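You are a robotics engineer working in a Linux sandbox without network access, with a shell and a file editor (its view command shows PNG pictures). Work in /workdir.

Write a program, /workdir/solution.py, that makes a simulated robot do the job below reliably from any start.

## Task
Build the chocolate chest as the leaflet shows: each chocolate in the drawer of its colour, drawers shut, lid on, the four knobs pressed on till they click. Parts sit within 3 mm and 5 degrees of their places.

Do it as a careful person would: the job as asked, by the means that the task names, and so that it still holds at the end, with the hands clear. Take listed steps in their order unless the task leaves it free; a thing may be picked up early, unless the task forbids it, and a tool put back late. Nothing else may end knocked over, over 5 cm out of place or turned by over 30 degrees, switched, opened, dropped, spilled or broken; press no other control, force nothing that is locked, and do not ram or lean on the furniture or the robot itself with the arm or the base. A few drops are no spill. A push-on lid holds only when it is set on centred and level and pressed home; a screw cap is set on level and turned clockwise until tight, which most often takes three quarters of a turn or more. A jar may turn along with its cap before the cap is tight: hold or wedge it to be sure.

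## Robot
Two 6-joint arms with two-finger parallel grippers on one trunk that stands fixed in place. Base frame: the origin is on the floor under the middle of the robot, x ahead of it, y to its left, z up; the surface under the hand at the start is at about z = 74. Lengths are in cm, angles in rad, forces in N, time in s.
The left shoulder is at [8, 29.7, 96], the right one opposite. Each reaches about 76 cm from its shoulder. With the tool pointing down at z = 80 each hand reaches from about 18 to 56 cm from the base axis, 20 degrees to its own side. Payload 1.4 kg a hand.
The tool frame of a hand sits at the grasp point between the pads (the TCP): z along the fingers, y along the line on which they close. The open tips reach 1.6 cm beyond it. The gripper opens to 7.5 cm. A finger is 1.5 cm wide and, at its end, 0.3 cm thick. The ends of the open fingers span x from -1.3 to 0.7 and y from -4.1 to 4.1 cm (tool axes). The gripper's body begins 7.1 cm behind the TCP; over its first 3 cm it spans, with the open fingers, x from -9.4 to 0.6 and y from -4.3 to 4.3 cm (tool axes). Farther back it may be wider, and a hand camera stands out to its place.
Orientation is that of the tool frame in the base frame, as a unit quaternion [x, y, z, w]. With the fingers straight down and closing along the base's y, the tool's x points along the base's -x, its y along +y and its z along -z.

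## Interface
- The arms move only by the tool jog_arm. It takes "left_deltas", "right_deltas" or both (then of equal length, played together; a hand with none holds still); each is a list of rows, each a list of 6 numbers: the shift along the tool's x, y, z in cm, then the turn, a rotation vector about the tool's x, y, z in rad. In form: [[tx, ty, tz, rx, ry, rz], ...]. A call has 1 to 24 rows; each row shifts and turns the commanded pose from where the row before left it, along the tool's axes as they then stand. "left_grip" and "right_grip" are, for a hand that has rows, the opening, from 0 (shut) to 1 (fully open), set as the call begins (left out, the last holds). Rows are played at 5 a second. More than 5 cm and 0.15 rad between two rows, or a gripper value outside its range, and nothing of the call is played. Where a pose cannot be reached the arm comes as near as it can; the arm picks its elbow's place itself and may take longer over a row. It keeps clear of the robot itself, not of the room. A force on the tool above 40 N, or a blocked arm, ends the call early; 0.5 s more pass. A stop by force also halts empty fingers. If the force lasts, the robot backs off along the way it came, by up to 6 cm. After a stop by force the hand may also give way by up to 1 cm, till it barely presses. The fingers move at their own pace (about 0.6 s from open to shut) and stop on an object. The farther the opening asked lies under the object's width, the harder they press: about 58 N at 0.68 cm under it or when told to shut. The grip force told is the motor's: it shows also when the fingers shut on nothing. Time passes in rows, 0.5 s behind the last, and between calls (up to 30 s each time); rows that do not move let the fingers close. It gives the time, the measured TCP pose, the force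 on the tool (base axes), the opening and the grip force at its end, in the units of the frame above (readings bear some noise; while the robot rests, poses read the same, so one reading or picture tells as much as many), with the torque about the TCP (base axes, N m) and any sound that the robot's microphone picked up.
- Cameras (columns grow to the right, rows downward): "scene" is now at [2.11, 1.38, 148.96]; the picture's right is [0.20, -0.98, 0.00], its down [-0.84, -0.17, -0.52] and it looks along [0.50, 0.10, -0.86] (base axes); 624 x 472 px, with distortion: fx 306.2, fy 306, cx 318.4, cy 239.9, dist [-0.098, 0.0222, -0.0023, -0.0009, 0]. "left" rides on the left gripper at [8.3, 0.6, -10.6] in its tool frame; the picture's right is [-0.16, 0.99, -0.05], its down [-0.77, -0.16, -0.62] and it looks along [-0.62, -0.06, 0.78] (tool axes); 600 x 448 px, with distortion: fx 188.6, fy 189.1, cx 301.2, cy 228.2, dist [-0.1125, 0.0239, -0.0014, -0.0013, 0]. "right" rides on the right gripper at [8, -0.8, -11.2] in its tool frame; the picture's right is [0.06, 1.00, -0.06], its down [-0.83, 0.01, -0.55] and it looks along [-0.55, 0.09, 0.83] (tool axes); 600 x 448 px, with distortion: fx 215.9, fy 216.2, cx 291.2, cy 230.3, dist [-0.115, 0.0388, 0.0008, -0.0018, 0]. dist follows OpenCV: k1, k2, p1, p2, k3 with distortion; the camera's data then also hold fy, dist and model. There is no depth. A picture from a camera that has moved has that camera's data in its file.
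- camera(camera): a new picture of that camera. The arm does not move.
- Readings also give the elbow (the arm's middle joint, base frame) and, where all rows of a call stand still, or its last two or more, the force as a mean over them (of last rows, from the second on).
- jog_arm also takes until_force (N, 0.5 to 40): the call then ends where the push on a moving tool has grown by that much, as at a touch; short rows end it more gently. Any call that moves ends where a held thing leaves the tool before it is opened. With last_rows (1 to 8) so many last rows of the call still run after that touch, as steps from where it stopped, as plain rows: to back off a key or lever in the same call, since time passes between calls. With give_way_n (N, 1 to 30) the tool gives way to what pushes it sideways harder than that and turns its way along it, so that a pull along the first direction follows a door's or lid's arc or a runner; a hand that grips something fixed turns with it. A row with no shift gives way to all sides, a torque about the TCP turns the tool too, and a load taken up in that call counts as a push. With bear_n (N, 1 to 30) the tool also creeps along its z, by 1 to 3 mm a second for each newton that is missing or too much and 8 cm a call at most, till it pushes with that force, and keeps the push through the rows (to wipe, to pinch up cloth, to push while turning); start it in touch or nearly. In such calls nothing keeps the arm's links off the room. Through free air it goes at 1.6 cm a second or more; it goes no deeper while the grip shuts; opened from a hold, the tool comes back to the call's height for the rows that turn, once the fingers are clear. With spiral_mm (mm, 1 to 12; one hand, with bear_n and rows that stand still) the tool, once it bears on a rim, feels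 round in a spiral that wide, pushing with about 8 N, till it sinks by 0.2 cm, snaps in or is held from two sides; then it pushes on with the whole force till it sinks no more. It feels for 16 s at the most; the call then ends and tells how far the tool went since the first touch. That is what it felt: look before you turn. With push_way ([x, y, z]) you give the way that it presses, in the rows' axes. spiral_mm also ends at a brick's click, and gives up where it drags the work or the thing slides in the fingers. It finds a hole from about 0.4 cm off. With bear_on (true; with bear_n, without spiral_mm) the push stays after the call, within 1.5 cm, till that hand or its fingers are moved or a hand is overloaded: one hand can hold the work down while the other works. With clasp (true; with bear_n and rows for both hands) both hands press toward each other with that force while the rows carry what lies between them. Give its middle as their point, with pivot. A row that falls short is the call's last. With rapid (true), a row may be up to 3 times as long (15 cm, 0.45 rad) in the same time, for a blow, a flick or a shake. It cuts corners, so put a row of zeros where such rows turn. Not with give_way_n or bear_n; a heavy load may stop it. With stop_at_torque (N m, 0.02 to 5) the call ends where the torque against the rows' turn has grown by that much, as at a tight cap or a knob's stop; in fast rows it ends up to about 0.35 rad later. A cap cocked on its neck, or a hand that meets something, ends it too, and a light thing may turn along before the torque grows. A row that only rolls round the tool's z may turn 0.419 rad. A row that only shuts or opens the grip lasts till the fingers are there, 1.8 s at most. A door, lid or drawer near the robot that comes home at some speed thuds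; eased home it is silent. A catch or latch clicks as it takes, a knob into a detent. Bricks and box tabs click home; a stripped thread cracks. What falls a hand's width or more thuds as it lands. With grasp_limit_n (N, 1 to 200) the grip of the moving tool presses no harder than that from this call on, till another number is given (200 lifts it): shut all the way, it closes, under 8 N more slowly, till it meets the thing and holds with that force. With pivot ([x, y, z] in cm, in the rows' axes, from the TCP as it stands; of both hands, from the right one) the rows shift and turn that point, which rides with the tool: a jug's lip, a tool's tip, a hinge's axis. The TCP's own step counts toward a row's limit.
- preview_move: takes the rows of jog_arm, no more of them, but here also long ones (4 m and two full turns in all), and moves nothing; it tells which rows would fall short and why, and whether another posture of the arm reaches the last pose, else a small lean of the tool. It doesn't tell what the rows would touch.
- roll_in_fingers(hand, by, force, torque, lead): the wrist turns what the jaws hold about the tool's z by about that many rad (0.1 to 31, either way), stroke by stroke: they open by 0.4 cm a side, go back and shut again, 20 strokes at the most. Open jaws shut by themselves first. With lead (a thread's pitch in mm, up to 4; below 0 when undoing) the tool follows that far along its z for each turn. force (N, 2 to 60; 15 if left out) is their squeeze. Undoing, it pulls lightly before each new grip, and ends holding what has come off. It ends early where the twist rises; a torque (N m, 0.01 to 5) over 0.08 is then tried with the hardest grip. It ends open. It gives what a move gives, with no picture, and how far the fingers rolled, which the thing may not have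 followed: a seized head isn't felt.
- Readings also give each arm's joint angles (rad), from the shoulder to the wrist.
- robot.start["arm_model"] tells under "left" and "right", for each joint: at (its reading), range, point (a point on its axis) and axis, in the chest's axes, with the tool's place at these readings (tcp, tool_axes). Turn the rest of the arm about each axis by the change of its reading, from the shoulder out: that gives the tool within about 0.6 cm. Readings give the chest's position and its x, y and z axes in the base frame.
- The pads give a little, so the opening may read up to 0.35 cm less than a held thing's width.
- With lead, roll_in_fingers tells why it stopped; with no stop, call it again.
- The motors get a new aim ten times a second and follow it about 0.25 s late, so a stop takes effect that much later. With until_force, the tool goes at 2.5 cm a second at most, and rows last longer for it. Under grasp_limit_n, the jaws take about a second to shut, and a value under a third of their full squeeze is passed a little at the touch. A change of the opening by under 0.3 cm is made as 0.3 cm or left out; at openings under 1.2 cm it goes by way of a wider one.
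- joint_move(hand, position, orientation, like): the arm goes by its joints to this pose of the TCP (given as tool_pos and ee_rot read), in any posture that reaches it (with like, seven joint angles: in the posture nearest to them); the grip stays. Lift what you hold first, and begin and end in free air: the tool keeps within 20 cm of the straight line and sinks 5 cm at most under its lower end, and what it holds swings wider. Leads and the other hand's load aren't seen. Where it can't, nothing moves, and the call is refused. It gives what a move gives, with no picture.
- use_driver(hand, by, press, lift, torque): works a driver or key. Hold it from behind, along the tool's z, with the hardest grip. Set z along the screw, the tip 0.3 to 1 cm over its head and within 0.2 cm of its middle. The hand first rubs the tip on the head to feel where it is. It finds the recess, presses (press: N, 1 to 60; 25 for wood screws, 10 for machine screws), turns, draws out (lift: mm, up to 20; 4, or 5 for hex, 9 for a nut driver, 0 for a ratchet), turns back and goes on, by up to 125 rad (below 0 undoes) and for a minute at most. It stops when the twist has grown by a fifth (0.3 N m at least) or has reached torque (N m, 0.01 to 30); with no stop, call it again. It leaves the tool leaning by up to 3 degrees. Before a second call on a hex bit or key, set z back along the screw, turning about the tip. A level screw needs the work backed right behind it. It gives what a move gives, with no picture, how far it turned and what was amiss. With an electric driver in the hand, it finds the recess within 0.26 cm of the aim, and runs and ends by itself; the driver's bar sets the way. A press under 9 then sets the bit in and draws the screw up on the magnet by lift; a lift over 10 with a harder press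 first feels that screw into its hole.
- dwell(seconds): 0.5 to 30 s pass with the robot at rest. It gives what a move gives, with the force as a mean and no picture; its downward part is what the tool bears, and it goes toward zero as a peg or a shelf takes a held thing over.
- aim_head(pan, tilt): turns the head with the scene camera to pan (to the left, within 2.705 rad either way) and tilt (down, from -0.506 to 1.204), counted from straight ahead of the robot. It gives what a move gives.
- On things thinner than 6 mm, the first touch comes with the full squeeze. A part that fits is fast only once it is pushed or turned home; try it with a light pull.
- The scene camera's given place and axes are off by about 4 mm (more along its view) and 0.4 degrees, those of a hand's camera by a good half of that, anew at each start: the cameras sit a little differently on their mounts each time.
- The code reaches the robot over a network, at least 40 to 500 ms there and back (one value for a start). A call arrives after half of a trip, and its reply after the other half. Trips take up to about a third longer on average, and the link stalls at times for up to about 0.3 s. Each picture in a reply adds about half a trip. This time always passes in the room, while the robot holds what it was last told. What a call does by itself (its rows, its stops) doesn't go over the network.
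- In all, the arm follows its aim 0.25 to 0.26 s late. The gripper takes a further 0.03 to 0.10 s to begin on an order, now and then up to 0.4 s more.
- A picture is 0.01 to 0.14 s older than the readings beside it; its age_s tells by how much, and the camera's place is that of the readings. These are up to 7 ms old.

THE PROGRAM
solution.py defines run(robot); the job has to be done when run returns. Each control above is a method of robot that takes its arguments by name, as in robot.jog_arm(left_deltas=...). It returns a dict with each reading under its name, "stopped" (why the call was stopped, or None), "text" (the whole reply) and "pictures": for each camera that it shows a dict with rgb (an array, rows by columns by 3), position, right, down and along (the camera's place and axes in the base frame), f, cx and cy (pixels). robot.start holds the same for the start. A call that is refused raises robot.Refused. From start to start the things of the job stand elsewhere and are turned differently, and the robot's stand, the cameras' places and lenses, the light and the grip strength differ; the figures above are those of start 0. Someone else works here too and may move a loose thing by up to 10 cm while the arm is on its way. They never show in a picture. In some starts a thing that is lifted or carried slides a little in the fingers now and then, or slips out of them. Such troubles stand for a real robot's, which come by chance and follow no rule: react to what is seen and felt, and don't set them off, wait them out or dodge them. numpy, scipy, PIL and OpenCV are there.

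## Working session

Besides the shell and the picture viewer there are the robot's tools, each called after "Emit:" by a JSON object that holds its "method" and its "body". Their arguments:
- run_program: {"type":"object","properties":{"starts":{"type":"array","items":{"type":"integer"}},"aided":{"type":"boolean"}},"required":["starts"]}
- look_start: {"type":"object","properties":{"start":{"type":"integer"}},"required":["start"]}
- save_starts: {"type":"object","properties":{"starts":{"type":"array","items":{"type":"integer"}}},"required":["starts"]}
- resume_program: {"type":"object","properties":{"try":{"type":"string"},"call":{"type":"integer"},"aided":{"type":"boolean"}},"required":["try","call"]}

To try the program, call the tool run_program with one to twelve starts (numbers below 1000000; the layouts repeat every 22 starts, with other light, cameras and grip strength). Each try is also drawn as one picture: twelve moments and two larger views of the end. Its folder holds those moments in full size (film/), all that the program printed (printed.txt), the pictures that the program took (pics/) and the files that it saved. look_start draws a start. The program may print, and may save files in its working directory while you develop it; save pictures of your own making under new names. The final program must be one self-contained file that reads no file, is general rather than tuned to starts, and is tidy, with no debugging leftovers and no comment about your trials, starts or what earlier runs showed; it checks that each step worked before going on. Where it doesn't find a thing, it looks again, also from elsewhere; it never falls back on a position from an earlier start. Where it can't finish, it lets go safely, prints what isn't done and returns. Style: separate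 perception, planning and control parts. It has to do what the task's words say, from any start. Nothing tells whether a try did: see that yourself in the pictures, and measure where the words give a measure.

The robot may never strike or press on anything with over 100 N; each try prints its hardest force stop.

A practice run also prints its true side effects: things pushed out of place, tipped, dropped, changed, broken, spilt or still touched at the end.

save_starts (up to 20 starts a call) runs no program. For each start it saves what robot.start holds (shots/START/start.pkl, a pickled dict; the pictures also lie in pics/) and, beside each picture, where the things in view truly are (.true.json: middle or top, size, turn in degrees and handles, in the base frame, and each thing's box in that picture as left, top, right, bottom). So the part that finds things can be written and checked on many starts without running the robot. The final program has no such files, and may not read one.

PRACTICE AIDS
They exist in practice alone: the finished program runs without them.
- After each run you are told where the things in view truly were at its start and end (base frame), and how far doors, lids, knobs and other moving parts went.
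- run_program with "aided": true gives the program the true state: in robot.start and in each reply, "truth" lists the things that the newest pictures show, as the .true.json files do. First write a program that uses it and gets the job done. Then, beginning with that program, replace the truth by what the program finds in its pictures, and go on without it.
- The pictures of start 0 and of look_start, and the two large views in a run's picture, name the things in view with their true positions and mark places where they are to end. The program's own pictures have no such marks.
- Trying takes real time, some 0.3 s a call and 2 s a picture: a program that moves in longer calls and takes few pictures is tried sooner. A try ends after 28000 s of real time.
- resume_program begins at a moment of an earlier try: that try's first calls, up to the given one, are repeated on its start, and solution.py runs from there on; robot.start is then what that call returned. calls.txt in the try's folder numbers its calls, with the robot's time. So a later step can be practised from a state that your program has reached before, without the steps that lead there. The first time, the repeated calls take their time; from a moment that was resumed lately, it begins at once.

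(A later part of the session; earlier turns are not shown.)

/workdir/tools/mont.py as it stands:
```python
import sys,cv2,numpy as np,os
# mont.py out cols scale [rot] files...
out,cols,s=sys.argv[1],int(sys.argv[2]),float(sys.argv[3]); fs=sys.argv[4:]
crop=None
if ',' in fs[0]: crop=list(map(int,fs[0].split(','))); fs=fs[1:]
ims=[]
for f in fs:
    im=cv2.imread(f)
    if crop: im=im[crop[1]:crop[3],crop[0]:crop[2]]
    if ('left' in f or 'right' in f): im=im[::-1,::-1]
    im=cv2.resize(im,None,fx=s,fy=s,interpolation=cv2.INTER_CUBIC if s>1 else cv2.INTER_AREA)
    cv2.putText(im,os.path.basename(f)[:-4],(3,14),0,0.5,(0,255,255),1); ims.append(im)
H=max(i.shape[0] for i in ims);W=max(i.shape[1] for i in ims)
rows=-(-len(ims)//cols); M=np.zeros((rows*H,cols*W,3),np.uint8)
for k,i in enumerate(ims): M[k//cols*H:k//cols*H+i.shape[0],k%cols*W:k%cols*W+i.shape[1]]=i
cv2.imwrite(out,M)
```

Emit:
{"method": "run_program", "body": {"starts": [143,108,5], "aided": true}}

```text
start 143: the program ran to its end; ended at 387 s after 277 calls; force stops 0; side effects: none; picture: runs/008_start143/film.png
truly, at the start (base frame, cm): chest carcass middle [39.1, 16.7, 79.4], turned -106.0 degrees; gold divider middle [62.3, 39.9, 77.2], turned -5.0 degrees; white shelf insert middle [44.6, 44.3, 76.7], turned -111.0 degrees; gold bow lid middle [54.8, -27.4, 76.4], turned -129.0 degrees; blue paper drawer middle [57.3, 31.9, 76.4], turned 102.0 degrees; blue foil chocolate middle [36.0, -5.8, 75.9], turned 46.0 degrees; green paper drawer middle [54.6, 19.3, 76.4], turned 92.0 degrees; green foil chocolate middle [44.4, -5.9, 75.9], turned 88.0 degrees; purple paper drawer middle [64.9, 17.9, 76.4], turned -110.0 degrees; purple foil chocolate middle [61.5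, -1.2, 75.9], turned 45.0 degrees; red paper drawer middle [42.2, 29.6, 76.4], turned -92.0 degrees; red foil chocolate middle [51.2, 12.1, 75.9], turned 105.0 degrees; gold drawer knob middle [56.0, -6.9, 75.7], turned -114.0 degrees; gold drawer knob middle [48.5, 7.8, 75.7], turned -151.0 degrees; gold drawer knob middle [49.1, -6.9, 75.7], turned -47.0 degrees; gold drawer knob middle [65.9, -11.7, 75.7], turned -130.0 degrees
truly, at the end (base frame, cm): chest carcass middle [39.1, 16.7, 79.4], turned -106.0 degrees; gold divider middle [62.3, 39.9, 77.2], turned -5.0 degrees; white shelf insert middle [44.6, 44.3, 76.7], turned -111.0 degrees; gold bow lid middle [54.8, -27.4, 76.4], turned -129.0 degrees; blue paper drawer middle [57.3, 31.9, 76.4], turned 102.0 degrees; blue foil chocolate middle [36.0, -5.8, 75.9], turned 46.0 degrees; green paper drawer middle [54.6, 19.3, 76.4], turned 92.0 degrees; green foil chocolate middle [44.4, -5.9, 75.9], turned 88.0 degrees; purple paper drawer middle [64.9, 17.9, 76.4], turned -110.0 degrees; purple foil chocolate middle [61.5, -1.2, 75.9], turned 45.0 degrees; red paper drawer middle [42.2, 29.6, 76.4], turned -92.0 degrees; red foil chocolate middle [51.2, 12.1, 75.9], turned 105.0 degrees; gold drawer knob middle [56.0, -6.9, 75.7], turned -114.0 degrees; gold drawer knob middle [48.5, 7.8, 75.7], turned -151.0 degrees; gold drawer knob middle [49.1, -6.9, 75.7], turned -47.0 degrees; gold drawer knob middle [65.9, -11.7, 75.7], turned -130.0 degrees

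start 108: the program ran to its end; ended at 418 s after 277 calls; force stops 0; side effects: none; picture: runs/008_start108/film.png
truly, at the start (base frame, cm): chest carcass middle [32.6, 10.3, 77.8], turned -94.0 degrees; gold divider middle [59.8, 48.4, 75.8], turned -9.0 degrees; white shelf insert middle [28.1, -23.5, 75.4], turned 13.0 degrees; gold bow lid middle [37.3, 56.4, 75.1], turned 166.0 degrees; green paper drawer middle [45.5, 44.0, 75.2], turned 95.0 degrees; green foil chocolate middle [40.7, 3.1, 74.7], turned 118.0 degrees; red paper drawer middle [42.3, 31.3, 75.2], turned -98.0 degrees; red foil chocolate middle [57.9, 6.0, 74.7], turned 8.0 degrees; blue paper drawer middle [66.5, 34.9, 75.2], turned 98.0 degrees; blue foil chocolate middle [63.2, 15.8, 74.7], turned -144.0 degrees; purple paper drawer middle [48.0, 20.0, 75.2], turned -122.0 degrees; purple foil chocolate middle [37.5, -6.4, 74.7], turned 113.0 degrees; gold drawer knob middle [53.1, 3.5, 74.5], turned 85.0 degrees; gold drawer knob middle [62.0, 6.9, 74.5], turned -134.0 degrees; gold drawer knob middle [51.9, -20.8, 74.5], turned -48.0 degrees; gold drawer knob middle [44.8, -9.9, 74.5], turned 168.0 degrees
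truly, at the end (base frame, cm): chest carcass middle [32.6, 10.3, 77.8], turned -94.0 degrees; gold divider middle [59.8, 48.4, 75.8], turned -9.0 degrees; white shelf insert middle [28.1, -23.5, 75.4], turned 13.0 degrees; gold bow lid middle [37.3, 56.4, 75.1], turned 166.0 degrees; green paper drawer middle [45.5, 44.0, 75.2], turned 95.0 degrees; green foil chocolate middle [40.7, 3.1, 74.7], turned 118.0 degrees; red paper drawer middle [42.3, 31.3, 75.2], turned -98.0 degrees; red foil chocolate middle [57.9, 6.0, 74.7], turned 8.0 degrees; blue paper drawer middle [66.5, 34.9, 75.2], turned 98.0 degrees; blue foil chocolate middle [63.2, 15.8, 74.7], turned -144.0 degrees; purple paper drawer middle [48.0, 20.0, 75.2], turned -122.0 degrees; purple foil chocolate middle [37.5, -6.4, 74.7], turned 113.0 degrees; gold drawer knob middle [53.1, 3.5, 74.5], turned 85.0 degrees; gold drawer knob middle [62.0, 6.9, 74.5], turned -134.0 degrees; gold drawer knob middle [51.9, -20.8, 74.5], turned -48.0 degrees; gold drawer knob middle [44.8, -9.9, 74.5], turned 168.0 degrees

start 5: the program ran to its end; ended at 455 s after 273 calls; force stops 0; side effects: none; picture: runs/008_start5/film.png
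truly, at the start (base frame, cm): chest carcass middle [36.3, 15.3, 78.7], turned -139.0 degrees; gold divider middle [58.6, 48.0, 76.8], turned -5.0 degrees; white shelf insert middle [36.1, 38.0, 76.3], turned 89.0 degrees; gold bow lid middle [33.4, -16.5, 76.1], turned 21.0 degrees; green paper drawer middle [54.3, 24.8, 76.1], turned -102.0 degrees; green foil chocolate middle [55.8, -24.6, 75.6], turned -173.0 degrees; blue paper drawer middle [57.9, 32.8, 76.1], turned 94.0 degrees; blue foil chocolate middle [51.3, 3.4, 75.6], turned 130.0 degrees; purple paper drawer middle [44.8, 28.4, 76.1], turned -95.0 degrees; purple foil chocolate middle [58.6, 17.7, 75.6], turned -78.0 degrees; red paper drawer middle [46.6, 37.0, 76.1], turned 112.0 degrees; red foil chocolate middle [54.8, -14.6, 75.6], turned -143.0 degrees; gold drawer knob middle [55.7, 3.5, 75.5], turned 41.0 degrees; gold drawer knob middle [44.6, -5.4, 75.5], turned 93.0 degrees; gold drawer knob middle [38.2, -8.1, 75.5], turned -60.0 degrees; gold drawer knob middle [25.3, 0.6, 75.5], turned 146.0 degrees
truly, at the end (base frame, cm): chest carcass middle [28.0, 16.7, 78.7], turned -141.0 degrees; gold divider middle [58.6, 48.0, 76.8], turned -5.0 degrees; white shelf insert middle [36.1, 38.0, 76.3], turned 89.0 degrees; gold bow lid middle [33.4, -16.5, 76.1], turned 21.0 degrees; green paper drawer middle [54.3, 24.8, 76.1], turned -102.0 degrees; green foil chocolate middle [55.8, -24.6, 75.6], turned -173.0 degrees; blue paper drawer middle [57.9, 32.8, 76.1], turned 94.0 degrees; blue foil chocolate middle [51.3, 3.4, 75.6], turned 130.0 degrees; purple paper drawer middle [44.8, 28.4, 76.1], turned -95.0 degrees; purple foil chocolate middle [58.6, 17.7, 75.6], turned -78.0 degrees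; red paper drawer middle [46.6, 37.0, 76.1], turned 112.0 degrees; red foil chocolate middle [54.8, -14.6, 75.6], turned -143.0 degrees; gold drawer knob middle [55.7, 3.5, 75.5], turned 41.0 degrees; gold drawer knob middle [44.6, -5.4, 75.5], turned 93.0 degrees; gold drawer knob middle [38.2, -8.1, 75.5], turned -60.0 degrees; gold drawer knob middle [25.3, 0.6, 75.5], turned 146.0 degrees
```

```bash
cd /workdir/runs/008_start143;  python3 /workdir/tools/mont.py /workdir/tmp/a.png 6 0.5 $(ls pics/*_left.png | sed -n 2,37p | awk 'NR%2==1');  python3 /workdir/tools/mont.py /workdir/tmp/b.png 4 1.3 120,0,480,290 $(ls pics/*_left.png | tail -12)
```

```text
(no output)
```

View /workdir/tmp/a.png

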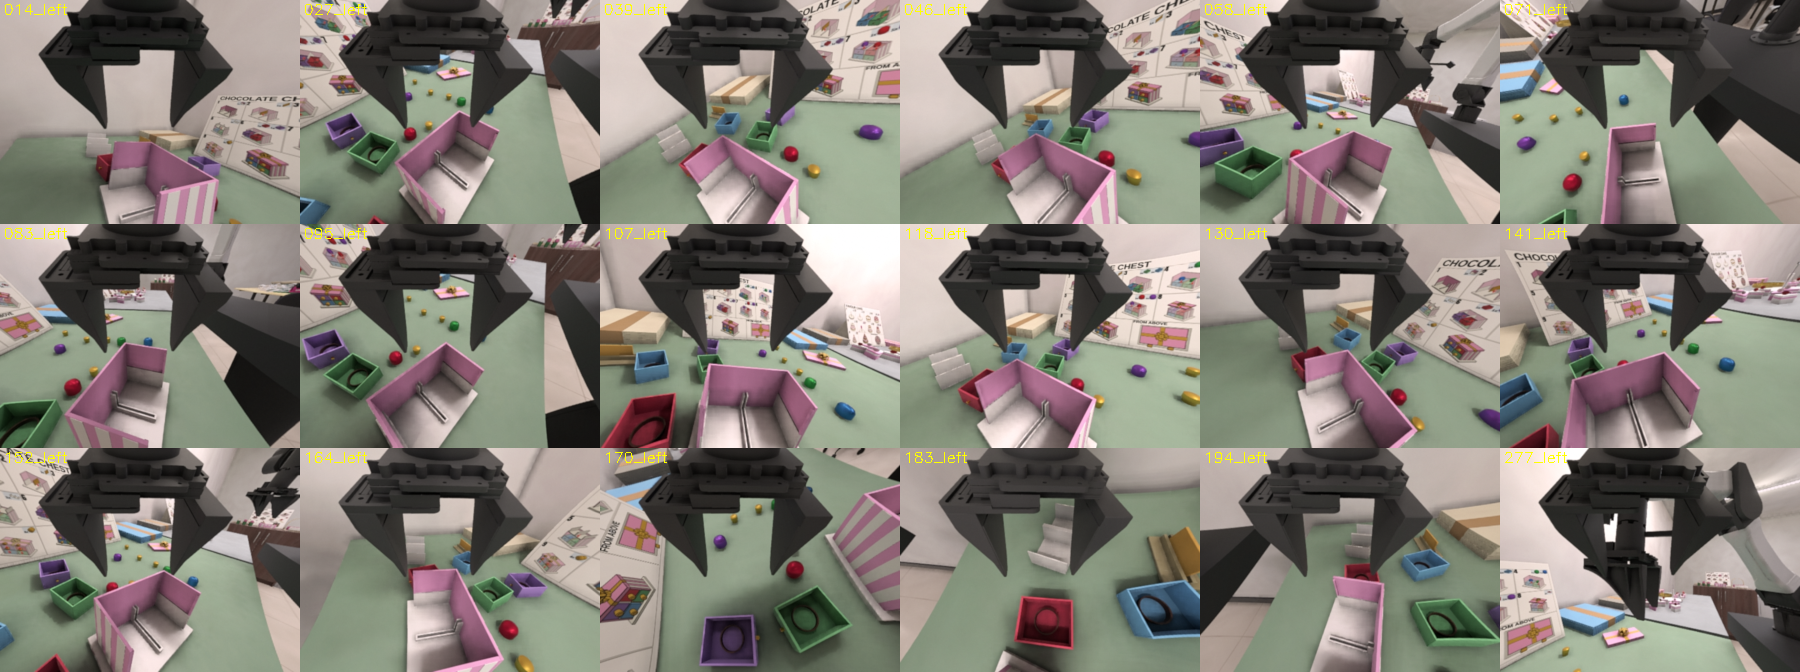

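View /workdir/tmp/b.png

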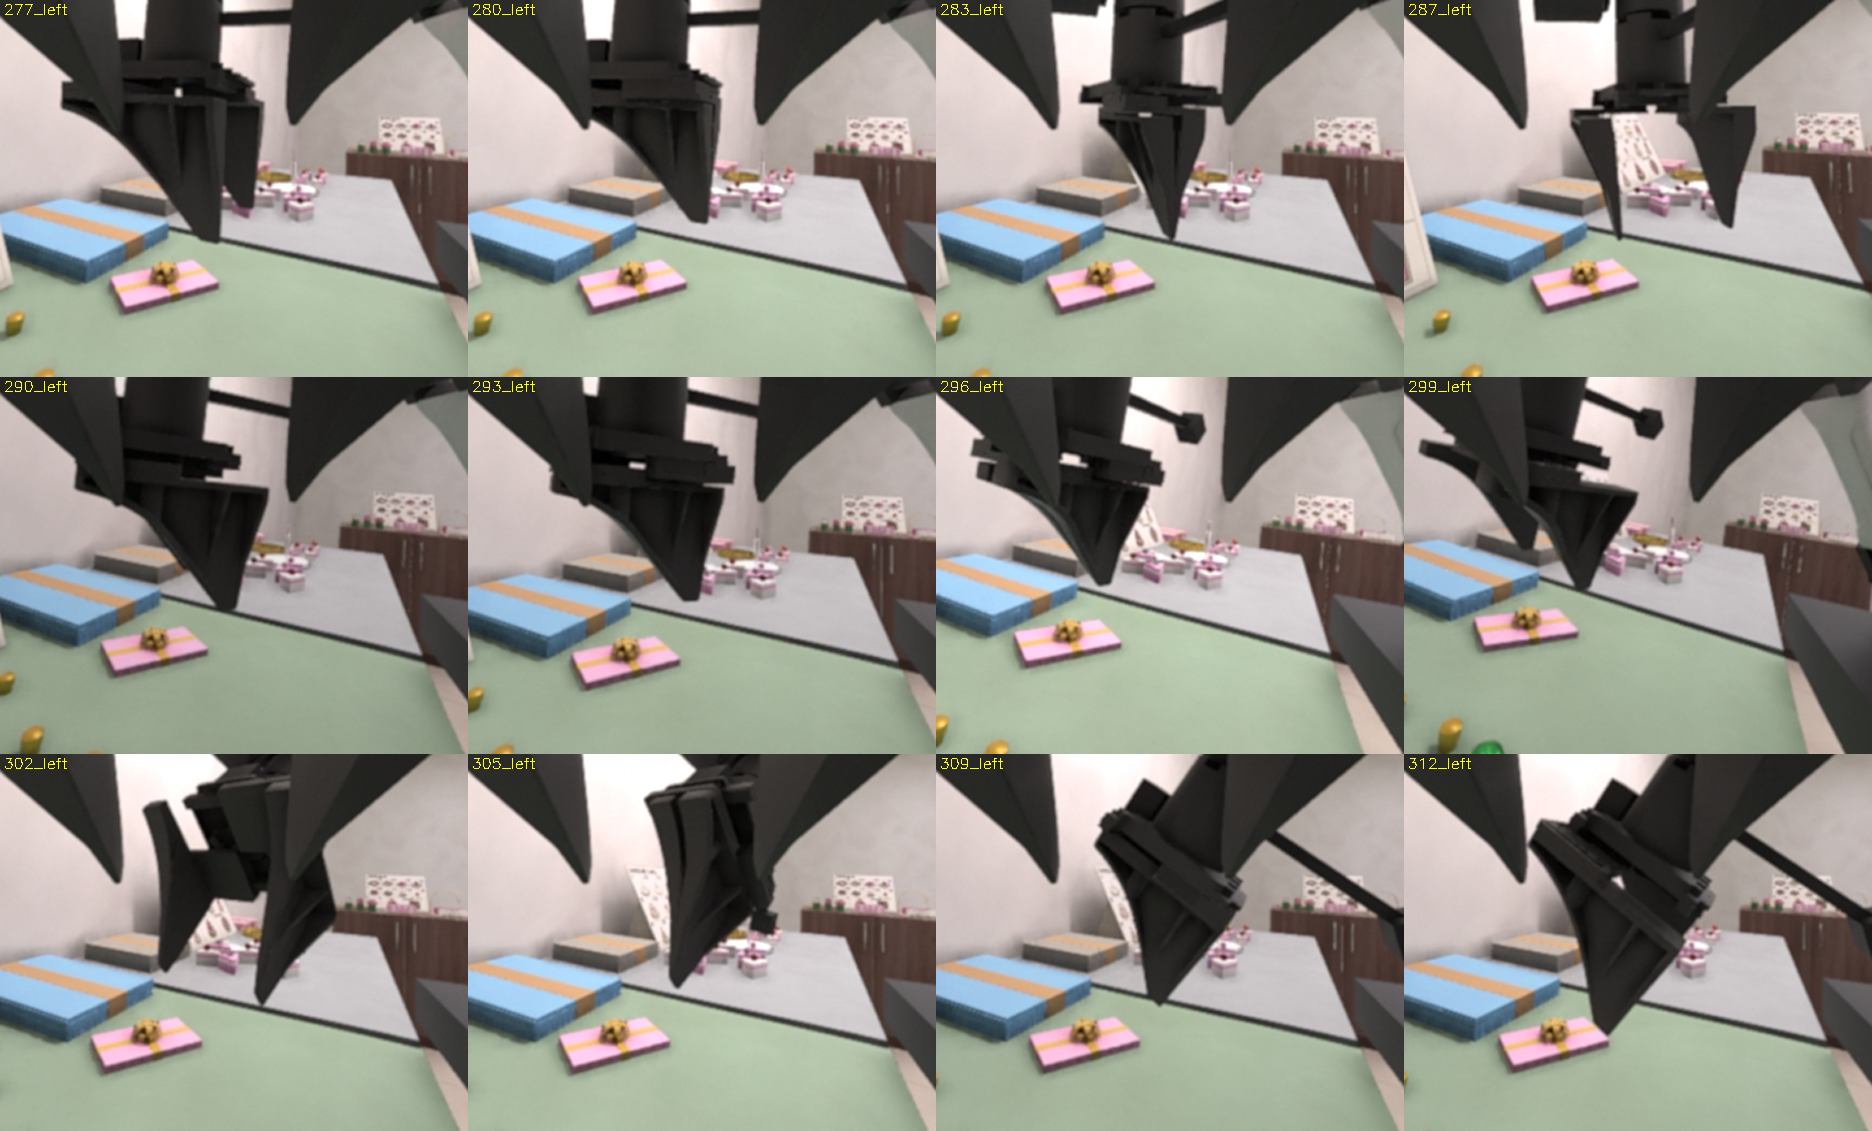

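```bash
cd /workdir/runs/008_start143/pics; python3 - <<'E'
import cv2,numpy as np
def c(f,x0,y0,w=260,h=210,s=3.6):
    im=cv2.imread(f)[::-1,::-1][y0:y0+h,x0:x0+w]
    return cv2.resize(im,None,fx=s,fy=s,interpolation=cv2.INTER_CUBIC)
cv2.imwrite('/workdir/tmp/a.png',np.vstack([np.hstack([c('095_left.png',140,235),c('027_left.png',170,222)]),np.hstack([c('141_left.png',130,238),c('../../004_start1/pics/027_right.png',45,82)])]))
E
```

```text
(no output)
```

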